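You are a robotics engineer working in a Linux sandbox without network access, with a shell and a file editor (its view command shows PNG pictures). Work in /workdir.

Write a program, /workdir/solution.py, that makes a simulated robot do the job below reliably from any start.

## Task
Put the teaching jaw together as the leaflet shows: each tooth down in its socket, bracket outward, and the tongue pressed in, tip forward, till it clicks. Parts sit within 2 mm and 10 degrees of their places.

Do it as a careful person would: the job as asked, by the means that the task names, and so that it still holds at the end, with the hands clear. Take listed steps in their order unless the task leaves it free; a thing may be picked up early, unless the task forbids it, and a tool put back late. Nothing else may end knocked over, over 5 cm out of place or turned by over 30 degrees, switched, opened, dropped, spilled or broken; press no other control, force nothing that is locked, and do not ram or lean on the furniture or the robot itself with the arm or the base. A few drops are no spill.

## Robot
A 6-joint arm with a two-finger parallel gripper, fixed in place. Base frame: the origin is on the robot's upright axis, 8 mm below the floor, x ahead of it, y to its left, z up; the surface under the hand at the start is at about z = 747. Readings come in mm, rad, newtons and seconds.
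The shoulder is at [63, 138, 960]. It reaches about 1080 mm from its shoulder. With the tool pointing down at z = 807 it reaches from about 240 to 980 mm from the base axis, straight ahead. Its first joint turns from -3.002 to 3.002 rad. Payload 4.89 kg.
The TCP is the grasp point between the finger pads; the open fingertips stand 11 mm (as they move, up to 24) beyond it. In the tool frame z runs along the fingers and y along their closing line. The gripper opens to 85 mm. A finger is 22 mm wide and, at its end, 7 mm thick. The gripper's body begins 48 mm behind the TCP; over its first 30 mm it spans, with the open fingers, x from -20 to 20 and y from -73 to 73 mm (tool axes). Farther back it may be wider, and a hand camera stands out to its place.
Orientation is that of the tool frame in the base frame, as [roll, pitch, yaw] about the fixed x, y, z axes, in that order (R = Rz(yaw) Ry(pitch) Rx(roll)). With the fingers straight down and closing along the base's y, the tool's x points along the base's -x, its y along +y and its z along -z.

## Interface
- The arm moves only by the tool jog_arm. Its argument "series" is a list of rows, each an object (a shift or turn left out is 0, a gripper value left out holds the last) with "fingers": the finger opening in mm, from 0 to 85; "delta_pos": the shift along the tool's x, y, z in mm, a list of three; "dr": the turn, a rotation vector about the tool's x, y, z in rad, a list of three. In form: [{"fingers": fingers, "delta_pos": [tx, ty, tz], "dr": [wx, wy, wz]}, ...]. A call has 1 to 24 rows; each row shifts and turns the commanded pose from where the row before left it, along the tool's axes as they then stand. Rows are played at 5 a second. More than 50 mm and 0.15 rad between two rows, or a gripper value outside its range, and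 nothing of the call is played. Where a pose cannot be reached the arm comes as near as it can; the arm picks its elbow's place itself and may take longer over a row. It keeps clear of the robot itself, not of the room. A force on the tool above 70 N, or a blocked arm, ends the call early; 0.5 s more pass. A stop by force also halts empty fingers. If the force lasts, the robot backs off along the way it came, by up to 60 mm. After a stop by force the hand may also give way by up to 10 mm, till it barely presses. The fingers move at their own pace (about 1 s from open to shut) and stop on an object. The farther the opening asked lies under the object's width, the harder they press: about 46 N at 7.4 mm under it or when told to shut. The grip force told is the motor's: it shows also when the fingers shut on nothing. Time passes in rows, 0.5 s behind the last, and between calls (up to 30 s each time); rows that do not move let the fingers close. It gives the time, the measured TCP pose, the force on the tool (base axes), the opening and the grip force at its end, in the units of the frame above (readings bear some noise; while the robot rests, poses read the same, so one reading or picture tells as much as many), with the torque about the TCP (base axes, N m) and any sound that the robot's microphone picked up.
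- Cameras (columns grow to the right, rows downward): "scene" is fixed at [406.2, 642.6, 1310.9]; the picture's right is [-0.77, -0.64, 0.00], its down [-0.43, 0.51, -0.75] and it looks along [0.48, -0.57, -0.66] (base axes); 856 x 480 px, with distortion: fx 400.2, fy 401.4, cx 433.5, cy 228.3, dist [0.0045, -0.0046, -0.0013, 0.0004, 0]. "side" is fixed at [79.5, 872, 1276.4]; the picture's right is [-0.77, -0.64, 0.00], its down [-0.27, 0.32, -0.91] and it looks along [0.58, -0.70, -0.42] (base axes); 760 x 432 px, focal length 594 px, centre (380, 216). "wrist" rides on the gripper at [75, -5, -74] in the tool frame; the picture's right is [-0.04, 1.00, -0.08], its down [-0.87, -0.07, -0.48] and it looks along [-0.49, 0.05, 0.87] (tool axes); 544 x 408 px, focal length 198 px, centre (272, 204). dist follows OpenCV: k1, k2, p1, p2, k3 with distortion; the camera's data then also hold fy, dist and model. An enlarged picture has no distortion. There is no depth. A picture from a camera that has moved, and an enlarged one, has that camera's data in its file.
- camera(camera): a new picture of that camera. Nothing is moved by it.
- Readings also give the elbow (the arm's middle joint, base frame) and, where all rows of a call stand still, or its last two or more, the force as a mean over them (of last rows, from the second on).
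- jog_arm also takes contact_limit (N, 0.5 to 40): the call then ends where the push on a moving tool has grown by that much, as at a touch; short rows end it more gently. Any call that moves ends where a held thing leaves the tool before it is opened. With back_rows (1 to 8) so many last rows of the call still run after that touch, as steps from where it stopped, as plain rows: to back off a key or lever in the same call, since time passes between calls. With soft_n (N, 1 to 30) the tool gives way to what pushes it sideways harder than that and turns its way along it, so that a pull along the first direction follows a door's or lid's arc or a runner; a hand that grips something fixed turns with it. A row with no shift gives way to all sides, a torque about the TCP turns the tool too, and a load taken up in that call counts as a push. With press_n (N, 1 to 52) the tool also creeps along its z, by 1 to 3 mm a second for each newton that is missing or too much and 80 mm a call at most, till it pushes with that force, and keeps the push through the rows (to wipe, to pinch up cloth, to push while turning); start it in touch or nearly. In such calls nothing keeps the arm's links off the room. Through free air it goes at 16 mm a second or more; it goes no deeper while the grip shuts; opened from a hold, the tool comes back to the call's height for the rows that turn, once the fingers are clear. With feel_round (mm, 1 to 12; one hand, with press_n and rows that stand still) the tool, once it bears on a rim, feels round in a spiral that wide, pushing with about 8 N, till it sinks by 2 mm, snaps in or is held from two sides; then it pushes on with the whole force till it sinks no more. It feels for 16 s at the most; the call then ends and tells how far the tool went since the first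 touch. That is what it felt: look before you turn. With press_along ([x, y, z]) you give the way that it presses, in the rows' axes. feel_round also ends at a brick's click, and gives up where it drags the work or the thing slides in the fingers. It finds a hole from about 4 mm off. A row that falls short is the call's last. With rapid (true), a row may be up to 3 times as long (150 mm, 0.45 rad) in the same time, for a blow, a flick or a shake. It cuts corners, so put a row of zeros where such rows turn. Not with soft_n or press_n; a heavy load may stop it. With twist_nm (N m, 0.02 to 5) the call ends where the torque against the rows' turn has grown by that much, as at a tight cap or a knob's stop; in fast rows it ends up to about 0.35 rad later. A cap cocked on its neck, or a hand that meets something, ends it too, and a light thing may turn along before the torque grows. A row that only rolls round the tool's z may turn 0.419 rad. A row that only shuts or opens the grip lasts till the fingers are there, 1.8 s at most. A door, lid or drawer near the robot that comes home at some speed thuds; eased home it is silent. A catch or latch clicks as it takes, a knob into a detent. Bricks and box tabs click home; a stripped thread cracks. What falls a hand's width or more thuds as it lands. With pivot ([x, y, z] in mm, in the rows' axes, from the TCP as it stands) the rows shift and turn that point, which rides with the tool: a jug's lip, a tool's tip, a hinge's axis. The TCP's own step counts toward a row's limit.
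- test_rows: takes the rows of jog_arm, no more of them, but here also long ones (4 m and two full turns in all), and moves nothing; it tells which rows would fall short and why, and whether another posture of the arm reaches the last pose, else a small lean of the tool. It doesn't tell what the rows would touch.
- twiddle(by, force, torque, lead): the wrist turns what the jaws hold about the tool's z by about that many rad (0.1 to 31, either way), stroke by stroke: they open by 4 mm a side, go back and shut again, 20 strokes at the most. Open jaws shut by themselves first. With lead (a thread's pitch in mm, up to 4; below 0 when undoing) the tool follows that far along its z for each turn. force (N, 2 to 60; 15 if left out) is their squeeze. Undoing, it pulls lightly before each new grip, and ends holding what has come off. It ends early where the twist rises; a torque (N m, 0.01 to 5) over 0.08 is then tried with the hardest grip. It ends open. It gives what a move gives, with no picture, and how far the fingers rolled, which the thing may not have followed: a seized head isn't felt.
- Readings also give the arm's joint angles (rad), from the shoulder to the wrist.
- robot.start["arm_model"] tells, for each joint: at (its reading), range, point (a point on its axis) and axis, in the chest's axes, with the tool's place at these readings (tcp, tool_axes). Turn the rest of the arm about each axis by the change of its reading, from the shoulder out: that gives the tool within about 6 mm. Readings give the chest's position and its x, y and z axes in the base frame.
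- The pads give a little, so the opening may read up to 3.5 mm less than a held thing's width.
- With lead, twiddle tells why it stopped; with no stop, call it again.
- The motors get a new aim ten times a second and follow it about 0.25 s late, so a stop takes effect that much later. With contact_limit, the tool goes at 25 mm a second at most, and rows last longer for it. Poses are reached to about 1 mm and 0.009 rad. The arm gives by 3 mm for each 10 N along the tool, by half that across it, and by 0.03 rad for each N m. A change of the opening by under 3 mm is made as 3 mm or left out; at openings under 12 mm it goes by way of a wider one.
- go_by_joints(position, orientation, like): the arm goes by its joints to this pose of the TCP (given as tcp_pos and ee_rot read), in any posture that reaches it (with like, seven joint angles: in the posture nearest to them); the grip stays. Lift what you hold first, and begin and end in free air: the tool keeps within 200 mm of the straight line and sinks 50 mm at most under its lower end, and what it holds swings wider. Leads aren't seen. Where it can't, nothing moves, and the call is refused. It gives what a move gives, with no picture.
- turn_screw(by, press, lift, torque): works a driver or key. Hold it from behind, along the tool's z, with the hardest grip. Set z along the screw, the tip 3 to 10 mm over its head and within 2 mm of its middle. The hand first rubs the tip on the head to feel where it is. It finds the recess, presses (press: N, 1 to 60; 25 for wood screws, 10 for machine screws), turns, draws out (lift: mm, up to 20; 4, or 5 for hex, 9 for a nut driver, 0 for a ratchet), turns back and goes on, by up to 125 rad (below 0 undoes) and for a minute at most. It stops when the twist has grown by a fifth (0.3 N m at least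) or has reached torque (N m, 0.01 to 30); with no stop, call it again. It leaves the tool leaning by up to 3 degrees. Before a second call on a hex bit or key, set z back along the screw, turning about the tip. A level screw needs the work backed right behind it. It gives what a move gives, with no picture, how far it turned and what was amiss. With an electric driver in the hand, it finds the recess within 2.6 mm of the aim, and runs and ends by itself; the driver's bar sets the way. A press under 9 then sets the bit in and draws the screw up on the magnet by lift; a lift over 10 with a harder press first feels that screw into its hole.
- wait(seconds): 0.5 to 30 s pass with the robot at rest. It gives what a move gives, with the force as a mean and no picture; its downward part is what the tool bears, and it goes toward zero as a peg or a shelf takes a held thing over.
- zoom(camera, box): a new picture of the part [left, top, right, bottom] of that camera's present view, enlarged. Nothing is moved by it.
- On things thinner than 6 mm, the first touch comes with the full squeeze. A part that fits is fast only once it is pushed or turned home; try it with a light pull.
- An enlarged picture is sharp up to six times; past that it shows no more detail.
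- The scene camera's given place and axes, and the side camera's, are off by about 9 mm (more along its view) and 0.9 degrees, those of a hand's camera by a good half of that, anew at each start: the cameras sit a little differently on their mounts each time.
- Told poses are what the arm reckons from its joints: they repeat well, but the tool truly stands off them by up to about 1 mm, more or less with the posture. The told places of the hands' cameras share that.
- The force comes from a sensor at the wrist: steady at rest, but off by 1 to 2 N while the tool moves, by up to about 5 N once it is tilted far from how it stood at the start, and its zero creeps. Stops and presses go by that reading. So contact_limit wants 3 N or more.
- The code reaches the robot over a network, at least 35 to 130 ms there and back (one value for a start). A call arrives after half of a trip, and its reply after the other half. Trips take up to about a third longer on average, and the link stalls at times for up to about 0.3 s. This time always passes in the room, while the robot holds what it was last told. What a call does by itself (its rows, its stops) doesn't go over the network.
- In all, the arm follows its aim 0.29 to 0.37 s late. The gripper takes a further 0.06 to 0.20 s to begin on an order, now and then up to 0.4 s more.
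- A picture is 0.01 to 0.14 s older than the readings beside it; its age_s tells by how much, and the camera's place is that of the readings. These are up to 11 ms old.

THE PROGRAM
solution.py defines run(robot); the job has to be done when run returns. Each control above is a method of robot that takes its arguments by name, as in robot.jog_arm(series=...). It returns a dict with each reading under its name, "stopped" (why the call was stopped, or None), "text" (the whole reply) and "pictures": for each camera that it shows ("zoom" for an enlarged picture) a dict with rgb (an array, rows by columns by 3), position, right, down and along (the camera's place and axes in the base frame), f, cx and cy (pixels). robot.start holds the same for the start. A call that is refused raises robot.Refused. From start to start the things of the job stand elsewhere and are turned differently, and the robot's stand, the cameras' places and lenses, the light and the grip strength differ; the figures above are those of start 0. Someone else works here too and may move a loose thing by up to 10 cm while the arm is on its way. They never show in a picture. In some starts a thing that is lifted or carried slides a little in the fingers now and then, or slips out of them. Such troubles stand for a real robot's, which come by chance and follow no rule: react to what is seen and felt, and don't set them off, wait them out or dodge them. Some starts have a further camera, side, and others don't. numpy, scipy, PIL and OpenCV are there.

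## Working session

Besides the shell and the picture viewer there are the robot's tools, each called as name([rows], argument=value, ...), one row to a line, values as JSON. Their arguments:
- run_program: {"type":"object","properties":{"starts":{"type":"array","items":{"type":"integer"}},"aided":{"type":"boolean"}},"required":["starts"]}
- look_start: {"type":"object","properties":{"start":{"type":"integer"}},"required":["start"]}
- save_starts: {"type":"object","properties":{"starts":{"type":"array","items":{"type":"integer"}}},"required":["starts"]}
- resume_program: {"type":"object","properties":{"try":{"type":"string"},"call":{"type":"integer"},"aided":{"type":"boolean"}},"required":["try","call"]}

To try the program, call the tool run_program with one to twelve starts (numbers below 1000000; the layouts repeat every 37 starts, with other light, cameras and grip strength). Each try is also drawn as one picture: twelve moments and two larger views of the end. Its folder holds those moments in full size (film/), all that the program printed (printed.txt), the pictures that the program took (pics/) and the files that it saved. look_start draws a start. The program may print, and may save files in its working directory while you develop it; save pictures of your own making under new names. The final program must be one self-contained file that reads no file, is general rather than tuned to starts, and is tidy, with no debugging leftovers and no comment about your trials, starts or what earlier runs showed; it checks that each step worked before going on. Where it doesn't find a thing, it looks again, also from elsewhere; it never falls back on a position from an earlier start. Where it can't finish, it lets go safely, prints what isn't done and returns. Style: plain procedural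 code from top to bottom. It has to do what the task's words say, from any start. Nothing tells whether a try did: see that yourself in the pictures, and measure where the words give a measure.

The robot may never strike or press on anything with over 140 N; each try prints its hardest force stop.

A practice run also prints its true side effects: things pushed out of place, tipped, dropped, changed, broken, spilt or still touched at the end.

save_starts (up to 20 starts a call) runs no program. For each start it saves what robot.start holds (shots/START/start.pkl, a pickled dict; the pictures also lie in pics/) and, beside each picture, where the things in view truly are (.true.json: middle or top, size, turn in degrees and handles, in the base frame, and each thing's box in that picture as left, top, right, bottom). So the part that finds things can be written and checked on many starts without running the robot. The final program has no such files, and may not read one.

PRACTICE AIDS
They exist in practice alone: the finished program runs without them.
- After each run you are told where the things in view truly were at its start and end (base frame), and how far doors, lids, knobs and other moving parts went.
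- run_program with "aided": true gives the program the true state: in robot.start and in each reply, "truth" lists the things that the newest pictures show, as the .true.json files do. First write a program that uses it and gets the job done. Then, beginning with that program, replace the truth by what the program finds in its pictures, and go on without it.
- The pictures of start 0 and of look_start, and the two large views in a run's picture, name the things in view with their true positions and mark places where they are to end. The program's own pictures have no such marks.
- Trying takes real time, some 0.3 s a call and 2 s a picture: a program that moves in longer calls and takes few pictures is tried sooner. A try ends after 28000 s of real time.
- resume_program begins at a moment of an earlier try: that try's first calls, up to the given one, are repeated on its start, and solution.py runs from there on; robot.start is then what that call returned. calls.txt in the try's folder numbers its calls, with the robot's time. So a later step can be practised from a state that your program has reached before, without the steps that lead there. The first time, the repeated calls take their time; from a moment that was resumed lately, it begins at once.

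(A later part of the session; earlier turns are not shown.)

run_program(starts=[1012,1013,1015,1016,1017,1018,1020,1021,1022,1023,1024,1026])

```text
start 1012: the program ran to its end; ended at 918 s after 492 calls; force stops 0; side effects: none; picture: runs/038_start1012/film.png
truly, at the start (base frame, mm): teaching jaw middle [757.0, 207.0, 767.0], turned -101.0 degrees; incisor middle [800.0, 333.0, 749.0], turned 178.0 degrees; incisor middle [876.0, 474.0, 776.0], turned 92.0 degrees; incisor middle [664.0, -74.0, 777.0], turned 79.0 degrees; incisor middle [778.0, -24.0, 776.0], turned -96.0 degrees; canine tooth middle [820.0, 473.0, 780.0], turned -117.0 degrees; canine tooth middle [719.0, -77.0, 779.0], turned 86.0 degrees; premolar middle [765.0, 471.0, 776.0], turned -80.0 degrees; premolar middle [643.0, 115.0, 751.0], turned -129.0 degrees; premolar middle [822.0, 416.0, 775.0], turned 92.0 degrees; premolar middle [917.0, 19.0, 751.0], turned 78.0 degrees; large molar middle [639.0, 358.0, 767.0], turned -99.0 degrees; large molar middle [775.0, -81.0, 776.0], turned 105.0 degrees; small molar middle [723.0, -21.0, 774.0], turned 176.0 degrees; small molar middle [767.0, 414.0, 775.0], turned -112.0 degrees; model tongue middle [833.0, -88.0, 782.0], turned 177.0 degrees
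truly, at the end (base frame, mm): teaching jaw middle [757.0, 207.0, 767.0], turned -101.0 degrees; incisor middle [697.0, 193.0, 791.0], turned -69.0 degrees; incisor middle [707.0, 242.0, 791.0], turned -133.0 degrees; incisor middle [697.0, 228.0, 791.0], turned -110.0 degrees; incisor middle [694.0, 211.0, 791.0], turned -90.0 degrees; canine tooth middle [707.0, 176.0, 794.0], turned -56.0 degrees; canine tooth middle [723.0, 255.0, 794.0], turned -150.0 degrees; premolar middle [764.0, 269.0, 790.0], turned -173.0 degrees; premolar middle [743.0, 264.0, 790.0], turned -162.0 degrees; premolar middle [740.0, 147.0, 790.0], turned -31.0 degrees; premolar middle [722.0, 160.0, 790.0], turned -41.0 degrees; large molar middle [764.0, 134.0, 790.0], turned -23.0 degrees; large molar middle [793.0, 271.0, 790.0], turned -180.0 degrees; small molar middle [795.0, 124.0, 789.0], turned -14.0 degrees; small molar middle [824.0, 269.0, 789.0], turned 171.0 degrees; model tongue middle [784.0, 201.0, 783.0], turned -102.0 degrees
The jaw is put together.

start 1013: the program ran to its end; ended at 1075 s after 537 calls; force stops 0; side effects: none; picture: runs/038_start1013/film.png
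truly, at the start (base frame, mm): teaching jaw middle [716.0, 288.0, 754.0], turned -92.0 degrees; incisor middle [668.0, 466.0, 736.0], turned -31.0 degrees; incisor middle [814.0, 595.0, 763.0], turned 85.0 degrees; incisor middle [646.0, -7.0, 736.0], turned 28.0 degrees; incisor middle [770.0, 119.0, 763.0], turned -101.0 degrees; canine tooth middle [761.0, 597.0, 766.0], turned -85.0 degrees; canine tooth middle [702.0, 81.0, 767.0], turned -136.0 degrees; premolar middle [707.0, 599.0, 764.0], turned -112.0 degrees; premolar middle [578.0, 150.0, 738.0], turned 98.0 degrees; premolar middle [758.0, 541.0, 764.0], turned -109.0 degrees; premolar middle [877.0, 178.0, 738.0], turned 84.0 degrees; large molar middle [653.0, 601.0, 761.0], turned 88.0 degrees; large molar middle [754.0, 66.0, 762.0], turned -16.0 degrees; small molar middle [718.0, 134.0, 761.0], turned -87.0 degrees; small molar middle [705.0, 543.0, 762.0], turned -111.0 degrees; model tongue middle [807.0, 47.0, 769.0], turned 164.0 degrees
truly, at the end (base frame, mm): teaching jaw middle [716.0, 288.0, 754.0], turned -92.0 degrees; incisor middle [655.0, 299.0, 778.0], turned -103.0 degrees; incisor middle [661.0, 266.0, 778.0], turned -60.0 degrees; incisor middle [654.0, 282.0, 778.0], turned -80.0 degrees; incisor middle [662.0, 315.0, 778.0], turned -124.0 degrees; canine tooth middle [676.0, 329.0, 780.0], turned -138.0 degrees; canine tooth middle [673.0, 251.0, 780.0], turned -42.0 degrees; premolar middle [713.0, 349.0, 776.0], turned -166.0 degrees; premolar middle [690.0, 237.0, 776.0], turned -32.0 degrees; premolar middle [694.0, 341.0, 776.0], turned -150.0 degrees; premolar middle [709.0, 228.0, 776.0], turned -27.0 degrees; large molar middle [740.0, 355.0, 776.0], turned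 -171.0 degrees; large molar middle [735.0, 220.0, 776.0], turned -15.0 degrees; small molar middle [766.0, 214.0, 775.0], turned -2.0 degrees; small molar middle [771.0, 358.0, 775.0], turned -180.0 degrees; model tongue middle [743.0, 287.0, 769.0], turned -92.0 degrees
Looking again: stopped in row 15: the held thing left the tool; the commanded pose is now the measured one.
Looking again: stopped in row 8: the held thing left the tool; the commanded pose is now the measured one.
The jaw is put together.

start 1015: the program ran to its end; ended at 1026 s after 510 calls; force stops 0; side effects: none; picture: runs/038_start1015/film.png
truly, at the start (base frame, mm): teaching jaw middle [727.0, 231.0, 771.0], turned 164.0 degrees; incisor middle [937.0, 525.0, 752.0], turned -81.0 degrees; incisor middle [744.0, 576.0, 752.0], turned 22.0 degrees; incisor middle [926.0, -23.0, 754.0], turned 115.0 degrees; incisor middle [739.0, 17.0, 781.0], turned -72.0 degrees; canine tooth middle [788.0, 501.0, 783.0], turned -91.0 degrees; canine tooth middle [694.0, -50.0, 784.0], turned 123.0 degrees; premolar middle [732.0, 503.0, 779.0], turned 89.0 degrees; premolar middle [585.0, 99.0, 754.0], turned 97.0 degrees; premolar middle [787.0, 443.0, 779.0], turned 89.0 degrees; premolar middle [792.0, 39.0, 779.0], turned -84.0 degrees; large molar middle [676.0, 504.0, 778.0], turned 89.0 degrees; large molar middle [750.0, -40.0, 778.0], turned 100.0 degrees; small molar middle [684.0, 7.0, 778.0], turned 11.0 degrees; small molar middle [731.0, 444.0, 778.0], turned 96.0 degrees; model tongue middle [808.0, -33.0, 787.0], turned 10.0 degrees
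truly, at the end (base frame, mm): teaching jaw middle [727.0, 231.0, 771.0], turned 164.0 degrees; incisor middle [736.0, 296.0, 796.0], turned 177.0 degrees; incisor middle [753.0, 291.0, 796.0], turned 152.0 degrees; incisor middle [767.0, 280.0, 796.0], turned 132.0 degrees; incisor middle [718.0, 294.0, 796.0], turned -163.0 degrees; canine tooth middle [700.0, 285.0, 799.0], turned -148.0 degrees; canine tooth middle [779.0, 263.0, 799.0], turned 113.0 degrees; premolar middle [667.0, 254.0, 795.0], turned -127.0 degrees; premolar middle [682.0, 271.0, 795.0], turned -136.0 degrees; premolar middle [790.0, 219.0, 795.0], turned 94.0 degrees; premolar middle [786.0, 241.0, 795.0], turned 103.0 degrees; large molar middle [789.0, 190.0, 794.0], turned 88.0 degrees; large molar middle [652.0, 230.0, 794.0], turned -118.0 degrees; small molar middle [639.0, 200.0, 794.0], turned -110.0 degrees; small molar middle [784.0, 158.0, 794.0], turned 77.0 degrees; model tongue middle [719.0, 204.0, 787.0], turned 164.0 degrees
The jaw is put together.

start 1016: the program ran to its end; ended at 945 s after 483 calls; force stops 0; side effects: none; picture: runs/038_start1016/film.png
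truly, at the start (base frame, mm): teaching jaw middle [654.0, 350.0, 769.0], turned -86.0 degrees; incisor middle [559.0, 449.0, 751.0], turned 87.0 degrees; incisor middle [777.0, 671.0, 751.0], turned -179.0 degrees; incisor middle [687.0, 212.0, 751.0], turned 67.0 degrees; incisor middle [672.0, 134.0, 779.0], turned 84.0 degrees; canine tooth middle [725.0, 605.0, 783.0], turned 57.0 degrees; canine tooth middle [611.0, 83.0, 782.0], turned -103.0 degrees; premolar middle [672.0, 620.0, 778.0], turned 74.0 degrees; premolar middle [800.0, 66.0, 753.0], turned 31.0 degrees; premolar middle [709.0, 550.0, 779.0], turned -131.0 degrees; premolar middle [775.0, 222.0, 753.0], turned 38.0 degrees; large molar middle [619.0, 635.0, 777.0], turned 74.0 degrees; large molar middle [666.0, 77.0, 778.0], turned -105.0 degrees; small molar middle [617.0, 140.0, 777.0], turned 65.0 degrees; small molar middle [656.0, 565.0, 777.0], turned -116.0 degrees; model tongue middle [723.0, 66.0, 785.0], turned 174.0 degrees
truly, at the end (base frame, mm): teaching jaw middle [654.0, 350.0, 769.0], turned -86.0 degrees; incisor middle [591.0, 338.0, 794.0], turned -73.0 degrees; incisor middle [590.0, 355.0, 794.0], turned -99.0 degrees; incisor middle [599.0, 322.0, 794.0], turned -57.0 degrees; incisor middle [596.0, 372.0, 794.0], turned -119.0 degrees; canine tooth middle [613.0, 307.0, 797.0], turned -41.0 degrees; canine tooth middle [608.0, 388.0, 797.0], turned -133.0 degrees; premolar middle [644.0, 412.0, 793.0], turned -156.0 degrees; premolar middle [632.0, 295.0, 793.0], turned -27.0 degrees; premolar middle [652.0, 288.0, 793.0], turned -15.0 degrees; premolar middle [625.0, 401.0, 793.0], turned -145.0 degrees; large molar middle [671.0, 422.0, 792.0], turned -165.0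 degrees; large molar middle [680.0, 282.0, 792.0], turned -8.0 degrees; small molar middle [712.0, 279.0, 792.0], turned 1.0 degrees; small molar middle [702.0, 427.0, 792.0], turned -174.0 degrees; model tongue middle [681.0, 352.0, 785.0], turned -87.0 degrees
The jaw is put together.

start 1017: the program ran to its end; ended at 947 s after 486 calls; force stops 0; side effects: none; picture: runs/038_start1017/film.png
truly, at the start (base frame, mm): teaching jaw middle [681.0, 300.0, 774.0], turned -95.0 degrees; incisor middle [659.0, 447.0, 754.0], turned -7.0 degrees; incisor middle [676.0, 657.0, 754.0], turned -139.0 degrees; incisor middle [568.0, 185.0, 754.0], turned 47.0 degrees; incisor middle [752.0, 95.0, 785.0], turned 80.0 degrees; canine tooth middle [741.0, 580.0, 787.0], turned 91.0 degrees; canine tooth middle [675.0, 55.0, 788.0], turned 85.0 degrees; premolar middle [681.0, 579.0, 783.0], turned 85.0 degrees; premolar middle [899.0, 68.0, 756.0], turned 127.0 degrees; premolar middle [742.0, 518.0, 784.0], turned 118.0 degrees; premolar middle [803.0, 289.0, 756.0], turned -15.0 degrees; large molar middle [520.0, 481.0, 774.0], turned 97.0 degrees; large molar middle [732.0, 36.0, 782.0], turned 72.0 degrees; small molar middle [695.0, 114.0, 782.0], turned -115.0 degrees; small molar middle [682.0, 517.0, 781.0], turned 91.0 degrees; model tongue middle [791.0, 12.0, 791.0], turned 162.0 degrees
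truly, at the end (base frame, mm): teaching jaw middle [681.0, 300.0, 774.0], turned -95.0 degrees; incisor middle [614.0, 316.0, 801.0], turned -105.0 degrees; incisor middle [612.0, 296.0, 801.0], turned -87.0 degrees; incisor middle [618.0, 278.0, 801.0], turned -64.0 degrees; incisor middle [622.0, 333.0, 801.0], turned -128.0 degrees; canine tooth middle [638.0, 348.0, 804.0], turned -144.0 degrees; canine tooth middle [631.0, 260.0, 804.0], turned -47.0 degrees; premolar middle [681.0, 369.0, 799.0], turned -164.0 degrees; premolar middle [649.0, 245.0, 799.0], turned -31.0 degrees; premolar middle [658.0, 360.0, 799.0], turned -155.0 degrees; premolar middle [669.0, 233.0, 799.0], turned -25.0 degrees; large molar middle [699.0, 223.0, 798.0], turned -18.0 degrees; large molar middle [711.0, 374.0, 798.0], turned -173.0 degrees; small molar middle [733.0, 216.0, 798.0], turned -8.0 degrees; small molar middle [746.0, 376.0, 798.0], turned 178.0 degrees; model tongue middle [711.0, 298.0, 791.0], turned -96.0 degrees
The jaw is put together.

start 1018: the program ran to its end; ended at 1028 s after 518 calls; force stops 0; side effects: none; picture: runs/038_start1018/film.png
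truly, at the start (base frame, mm): teaching jaw middle [743.0, 335.0, 763.0], turned -162.0 degrees; incisor middle [568.0, 416.0, 745.0], turned 81.0 degrees; incisor middle [755.0, 654.0, 745.0], turned -37.0 degrees; incisor middle [665.0, 188.0, 745.0], turned 164.0 degrees; incisor middle [788.0, 85.0, 773.0], turned 76.0 degrees; canine tooth middle [769.0, 558.0, 775.0], turned 85.0 degrees; canine tooth middle [727.0, 34.0, 776.0], turned -121.0 degrees; premolar middle [713.0, 562.0, 771.0], turned 86.0 degrees; premolar middle [675.0, -25.0, 747.0], turned -161.0 degrees; premolar middle [764.0, 501.0, 771.0], turned 85.0 degrees; premolar middle [845.0, 91.0, 771.0], turned 84.0 degrees; large molar middle [658.0, 567.0, 771.0], turned -101.0 degrees; large molar middle [782.0, 28.0, 771.0], turned -102.0 degrees; small molar middle [733.0, 91.0, 771.0], turned 174.0 degrees; small molar middle [709.0, 505.0, 771.0], turned 97.0 degrees; model tongue middle [840.0, 18.0, 779.0], turned 174.0 degrees
truly, at the end (base frame, mm): teaching jaw middle [743.0, 335.0, 763.0], turned -162.0 degrees; incisor middle [750.0, 397.0, 788.0], turned 166.0 degrees; incisor middle [732.0, 398.0, 788.0], turned -174.0 degrees; incisor middle [701.0, 381.0, 788.0], turned -131.0 degrees; incisor middle [715.0, 392.0, 788.0], turned -147.0 degrees; canine tooth middle [768.0, 389.0, 791.0], turned 144.0 degrees; canine tooth middle [691.0, 364.0, 791.0], turned -113.0 degrees; premolar middle [801.0, 359.0, 787.0], turned 128.0 degrees; premolar middle [685.0, 343.0, 787.0], turned -103.0 degrees; premolar middle [682.0, 321.0, 787.0], turned -92.0 degrees; premolar middle [786.0, 376.0, 787.0], turned 138.0 degrees; large molar middle [817.0, 336.0, 786.0], turned 119.0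 degrees; large molar middle [683.0, 292.0, 786.0], turned -83.0 degrees; small molar middle [689.0, 261.0, 785.0], turned -74.0 degrees; small molar middle [830.0, 307.0, 785.0], turned 111.0 degrees; model tongue middle [752.0, 309.0, 779.0], turned -162.0 degrees
The jaw is put together.

start 1020: the program ran to its end; ended at 1145 s after 537 calls; force stops 0; side effects: none; picture: runs/038_start1020/film.png
truly, at the start (base frame, mm): teaching jaw middle [680.0, 313.0, 774.0], turned -90.0 degrees; incisor middle [530.0, 469.0, 754.0], turned 76.0 degrees; incisor middle [754.0, 645.0, 754.0], turned 61.0 degrees; incisor middle [563.0, 213.0, 754.0], turned -105.0 degrees; incisor middle [739.0, 97.0, 784.0], turned 88.0 degrees; canine tooth middle [756.0, 562.0, 788.0], turned -58.0 degrees; canine tooth middle [680.0, 37.0, 787.0], turned 89.0 degrees; premolar middle [698.0, 556.0, 783.0], turned 104.0 degrees; premolar middle [626.0, 174.0, 757.0], turned 83.0 degrees; premolar middle [762.0, 502.0, 783.0], turned 96.0 degrees; premolar middle [853.0, 92.0, 757.0], turned 62.0 degrees; large molar middle [549.0, 385.0, 774.0], turned 23.0 degrees; large molar middle [739.0, 37.0, 783.0], turned 112.0 degrees; small molar middle [681.0, 98.0, 782.0], turned -2.0 degrees; small molar middle [704.0, 496.0, 782.0], turned -174.0 degrees; model tongue middle [800.0, 32.0, 791.0], turned 179.0 degrees
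truly, at the end (base frame, mm): teaching jaw middle [680.0, 313.0, 774.0], turned -90.0 degrees; incisor middle [613.0, 322.0, 800.0], turned -100.0 degrees; incisor middle [621.0, 286.0, 800.0], turned -58.0 degrees; incisor middle [613.0, 304.0, 800.0], turned -78.0 degrees; incisor middle [620.0, 339.0, 800.0], turned -121.0 degrees; canine tooth middle [634.0, 356.0, 803.0], turned -136.0 degrees; canine tooth middle [634.0, 270.0, 803.0], turned -42.0 degrees; premolar middle [675.0, 379.0, 799.0], turned -164.0 degrees; premolar middle [653.0, 257.0, 799.0], turned -29.0 degrees; premolar middle [653.0, 370.0, 799.0], turned -150.0 degrees; premolar middle [675.0, 247.0, 799.0], turned -21.0 degrees; large molar middle [703.0, 239.0, 798.0], turned -13.0 degrees; large molar middle [703.0, 388.0, 798.0], turned -168.0 degrees; small molar middle [737.0, 234.0, 798.0], turned -3.0 degrees; small molar middle [737.0, 392.0, 798.0], turned -177.0 degrees; model tongue middle [709.0, 313.0, 791.0], turned -90.0 degrees
The jaw is put together.

start 1021: the program ran to its end; ended at 973 s after 521 calls; force stops 0; side effects: none; picture: runs/038_start1021/film.png
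truly, at the start (base frame, mm): teaching jaw middle [608.0, 358.0, 773.0], turned -96.0 degrees; incisor middle [510.0, 508.0, 783.0], turned -77.0 degrees; incisor middle [663.0, 689.0, 753.0], turned -39.0 degrees; incisor middle [470.0, 171.0, 753.0], turned -42.0 degrees; incisor middle [664.0, 110.0, 783.0], turned 115.0 degrees; canine tooth middle [618.0, 589.0, 788.0], turned -53.0 degrees; canine tooth middle [637.0, 28.0, 786.0], turned 121.0 degrees; premolar middle [559.0, 579.0, 782.0], turned -77.0 degrees; premolar middle [547.0, 170.0, 755.0], turned 150.0 degrees; premolar middle [629.0, 528.0, 784.0], turned -61.0 degrees; premolar middle [771.0, 184.0, 755.0], turned -102.0 degrees; large molar middle [431.0, 404.0, 773.0], turned -51.0 degrees; large molar middle [691.0, 54.0, 781.0], turned 115.0 degrees; small molar middle [610.0, 85.0, 780.0], turned 115.0 degrees; small molar middle [570.0, 518.0, 781.0], turned -74.0 degrees; model tongue middle [750.0, 77.0, 790.0], turned 27.0 degrees
truly, at the end (base frame, mm): teaching jaw middle [608.0, 358.0, 773.0], turned -96.0 degrees; incisor middle [541.0, 374.0, 800.0], turned -106.0 degrees; incisor middle [545.0, 337.0, 800.0], turned -64.0 degrees; incisor middle [539.0, 355.0, 800.0], turned -84.0 degrees; incisor middle [550.0, 391.0, 800.0], turned -128.0 degrees; canine tooth middle [566.0, 406.0, 803.0], turned -146.0 degrees; canine tooth middle [557.0, 319.0, 803.0], turned -46.0 degrees; premolar middle [609.0, 426.0, 798.0], turned -166.0 degrees; premolar middle [575.0, 303.0, 798.0], turned -35.0 degrees; premolar middle [596.0, 291.0, 798.0], turned -26.0 degrees; premolar middle [587.0, 418.0, 798.0], turned -157.0 degrees; large molar middle [624.0, 280.0, 797.0], turned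 -18.0 degrees; large molar middle [639.0, 431.0, 797.0], turned -174.0 degrees; small molar middle [658.0, 272.0, 797.0], turned -9.0 degrees; small molar middle [675.0, 432.0, 797.0], turned 177.0 degrees; model tongue middle [638.0, 355.0, 790.0], turned -95.0 degrees
Looking again: stopped in row 19: the held thing left the tool; the commanded pose is now the measured one.
Looking again: stopped in row 11: the held thing left the tool; the commanded pose is now the measured one.
The jaw is put together.

start 1022: the program ran to its end; ended at 980 s after 511 calls; force stops 0; side effects: none; picture: runs/038_start1022/film.png
truly, at the start (base frame, mm): teaching jaw middle [591.0, 249.0, 768.0], turned 177.0 degrees; incisor middle [881.0, 521.0, 748.0], turned -74.0 degrees; incisor middle [788.0, 516.0, 778.0], turned 79.0 degrees; incisor middle [530.0, 93.0, 748.0], turned -113.0 degrees; incisor middle [715.0, 47.0, 778.0], turned 78.0 degrees; canine tooth middle [729.0, 528.0, 782.0], turned 51.0 degrees; canine tooth middle [644.0, -3.0, 783.0], turned -73.0 degrees; premolar middle [669.0, 540.0, 777.0], turned 83.0 degrees; premolar middle [597.0, 71.0, 779.0], turned -129.0 degrees; premolar middle [716.0, 467.0, 777.0], turned 82.0 degrees; premolar middle [807.0, 133.0, 750.0], turned -53.0 degrees; large molar middle [505.0, 425.0, 768.0], turned 119.0 degrees; large molar middle [703.0, -15.0, 778.0], turned 66.0 degrees; small molar middle [656.0, 59.0, 776.0], turned 79.0 degrees; small molar middle [657.0, 479.0, 776.0], turned 168.0 degrees; model tongue middle [764.0, -31.0, 785.0], turned 168.0 degrees
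truly, at the end (base frame, mm): teaching jaw middle [591.0, 249.0, 768.0], turned 177.0 degrees; incisor middle [566.0, 311.0, 795.0], turned -150.0 degrees; incisor middle [604.0, 317.0, 795.0], turned 167.0 degrees; incisor middle [585.0, 318.0, 795.0], turned -169.0 degrees; incisor middle [622.0, 309.0, 795.0], turned 146.0 degrees; canine tooth middle [549.0, 298.0, 798.0], turned -140.0 degrees; canine tooth middle [637.0, 294.0, 798.0], turned 130.0 degrees; premolar middle [523.0, 257.0, 794.0], turned -112.0 degrees; premolar middle [650.0, 274.0, 794.0], turned 117.0 degrees; premolar middle [659.0, 252.0, 794.0], turned 106.0 degrees; premolar middle [534.0, 279.0, 794.0], turned -118.0 degrees; large molar middle [666.0, 221.0, 793.0], turned 100.0 degrees; large molar middle [513.0, 229.0, 793.0], turned -105.0 degrees; small molar middle [507.0, 194.0, 792.0], turned -96.0 degrees; small molar middle [669.0, 187.0, 792.0], turned 91.0 degrees; model tongue middle [590.0, 219.0, 785.0], turned 179.0 degrees
Looking again: the large molar is no longer where it was.
The jaw is put together.

start 1023: the program ran to its end; ended at 875 s after 464 calls; force stops 0; side effects: none; picture: runs/038_start1023/film.png
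truly, at the start (base frame, mm): teaching jaw middle [686.0, 251.0, 759.0], turned -86.0 degrees; incisor middle [601.0, 375.0, 739.0], turned 140.0 degrees; incisor middle [723.0, 603.0, 739.0], turned 159.0 degrees; incisor middle [626.0, -87.0, 739.0], turned -132.0 degrees; incisor middle [756.0, 33.0, 769.0], turned 87.0 degrees; canine tooth middle [795.0, 508.0, 772.0], turned -100.0 degrees; canine tooth middle [687.0, -19.0, 773.0], turned -128.0 degrees; premolar middle [736.0, 520.0, 768.0], turned -101.0 degrees; premolar middle [875.0, 7.0, 741.0], turned -107.0 degrees; premolar middle [782.0, 447.0, 769.0], turned 90.0 degrees; premolar middle [824.0, 104.0, 741.0], turned 136.0 degrees; large molar middle [677.0, 532.0, 767.0], turned -96.0 degrees; large molar middle [746.0, -28.0, 768.0], turned -9.0 degrees; small molar middle [697.0, 42.0, 766.0], turned 81.0 degrees; small molar middle [724.0, 459.0, 767.0], turned 70.0 degrees; model tongue middle [808.0, -42.0, 776.0], turned 171.0 degrees
truly, at the end (base frame, mm): teaching jaw middle [686.0, 251.0, 759.0], turned -86.0 degrees; incisor middle [617.0, 256.0, 786.0], turned -103.0 degrees; incisor middle [627.0, 219.0, 786.0], turned -54.0 degrees; incisor middle [618.0, 236.0, 786.0], turned -75.0 degrees; incisor middle [623.0, 274.0, 786.0], turned -118.0 degrees; canine tooth middle [636.0, 291.0, 789.0], turned -134.0 degrees; canine tooth middle [642.0, 204.0, 789.0], turned -40.0 degrees; premolar middle [676.0, 318.0, 784.0], turned -155.0 degrees; premolar middle [663.0, 191.0, 784.0], turned -27.0 degrees; premolar middle [655.0, 306.0, 784.0], turned -146.0 degrees; premolar middle [685.0, 183.0, 784.0], turned -14.0 degrees; large molar middle [705.0, 328.0, 783.0], turned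 -165.0 degrees; large molar middle [715.0, 176.0, 783.0], turned -8.0 degrees; small molar middle [739.0, 335.0, 783.0], turned -173.0 degrees; small molar middle [750.0, 175.0, 783.0], turned 1.0 degrees; model tongue middle [716.0, 253.0, 776.0], turned -85.0 degrees
The jaw is put together.

start 1024: the program ran to its end; ended at 868 s after 469 calls; force stops 0; side effects: none; picture: runs/038_start1024/film.png
truly, at the start (base frame, mm): teaching jaw middle [671.0, 326.0, 762.0], turned -74.0 degrees; incisor middle [609.0, 512.0, 772.0], turned -76.0 degrees; incisor middle [735.0, 629.0, 771.0], turned 119.0 degrees; incisor middle [893.0, 100.0, 744.0], turned -97.0 degrees; incisor middle [767.0, 112.0, 771.0], turned 90.0 degrees; canine tooth middle [686.0, 607.0, 775.0], turned 127.0 degrees; canine tooth middle [712.0, 58.0, 774.0], turned 87.0 degrees; premolar middle [636.0, 585.0, 772.0], turned -94.0 degrees; premolar middle [728.0, 206.0, 746.0], turned -37.0 degrees; premolar middle [708.0, 556.0, 771.0], turned -75.0 degrees; premolar middle [867.0, 192.0, 746.0], turned -110.0 degrees; large molar middle [587.0, 563.0, 770.0], turned -73.0 degrees; large molar middle [766.0, 56.0, 769.0], turned 84.0 degrees; small molar middle [713.0, 114.0, 769.0], turned 0.0 degrees; small molar middle [659.0, 534.0, 770.0], turned 128.0 degrees; model tongue middle [823.0, 51.0, 777.0], turned 179.0 degrees
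truly, at the end (base frame, mm): teaching jaw middle [671.0, 326.0, 762.0], turned -74.0 degrees; incisor middle [609.0, 317.0, 786.0], turned -83.0 degrees; incisor middle [611.0, 334.0, 786.0], turned -106.0 degrees; incisor middle [625.0, 287.0, 786.0], turned -44.0 degrees; incisor middle [614.0, 300.0, 786.0], turned -60.0 degrees; canine tooth middle [641.0, 276.0, 789.0], turned -30.0 degrees; canine tooth middle [619.0, 352.0, 789.0], turned -122.0 degrees; premolar middle [649.0, 383.0, 785.0], turned -143.0 degrees; premolar middle [633.0, 369.0, 785.0], turned -135.0 degrees; premolar middle [683.0, 266.0, 785.0], turned -8.0 degrees; premolar middle [662.0, 269.0, 785.0], turned -13.0 degrees; large molar middle [672.0, 397.0, 784.0], turned -153.0 degrees; large molar middle [711.0, 266.0, 784.0], turned 5.0 degrees; small molar middle [742.0, 271.0, 784.0], turned 14.0 degrees; small molar middle [701.0, 410.0, 784.0], turned -163.0 degrees; model tongue middle [697.0, 333.0, 777.0], turned -74.0 degrees
The jaw is put together.

start 1026: the program ran to its end; ended at 1039 s after 515 calls; force stops 0; side effects: none; picture: runs/038_start1026/film.png
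truly, at the start (base frame, mm): teaching jaw middle [613.0, 330.0, 775.0], turned -170.0 degrees; incisor middle [653.0, 463.0, 756.0], turned 18.0 degrees; incisor middle [686.0, 708.0, 756.0], turned -118.0 degrees; incisor middle [531.0, 89.0, 785.0], turned 90.0 degrees; incisor middle [648.0, 150.0, 785.0], turned -86.0 degrees; canine tooth middle [657.0, 610.0, 789.0], turned 71.0 degrees; canine tooth middle [590.0, 89.0, 789.0], turned 78.0 degrees; premolar middle [599.0, 610.0, 785.0], turned -99.0 degrees; premolar middle [481.0, 245.0, 758.0], turned 92.0 degrees; premolar middle [657.0, 549.0, 784.0], turned -95.0 degrees; premolar middle [711.0, 215.0, 758.0], turned -37.0 degrees; large molar middle [540.0, 609.0, 783.0], turned 90.0 degrees; large molar middle [648.0, 90.0, 784.0], turned -82.0 degrees; small molar middle [589.0, 150.0, 784.0], turned -180.0 degrees; small molar middle [599.0, 549.0, 784.0], turned -113.0 degrees; model tongue middle [710.0, 86.0, 792.0], turned -180.0 degrees
truly, at the end (base frame, mm): teaching jaw middle [613.0, 330.0, 775.0], turned -170.0 degrees; incisor middle [592.0, 394.0, 801.0], turned -159.0 degrees; incisor middle [610.0, 397.0, 801.0], turned 178.0 degrees; incisor middle [629.0, 393.0, 801.0], turned 157.0 degrees; incisor middle [576.0, 384.0, 801.0], turned -138.0 degrees; canine tooth middle [647.0, 382.0, 804.0], turned 141.0 degrees; canine tooth middle [563.0, 368.0, 804.0], turned -122.0 degrees; premolar middle [677.0, 347.0, 800.0], turned 121.0 degrees; premolar middle [553.0, 346.0, 800.0], turned -110.0 degrees; premolar middle [664.0, 366.0, 800.0], turned 132.0 degrees; premolar middle [547.0, 324.0, 800.0], turned -99.0 degrees; large molar middle [690.0, 319.0, 799.0], turned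 111.0 degrees; large molar middle [543.0, 294.0, 799.0], turned -92.0 degrees; small molar middle [545.0, 260.0, 799.0], turned -83.0 degrees; small molar middle [699.0, 287.0, 799.0], turned 103.0 degrees; model tongue middle [618.0, 301.0, 792.0], turned -170.0 degrees
The jaw is put together.
```

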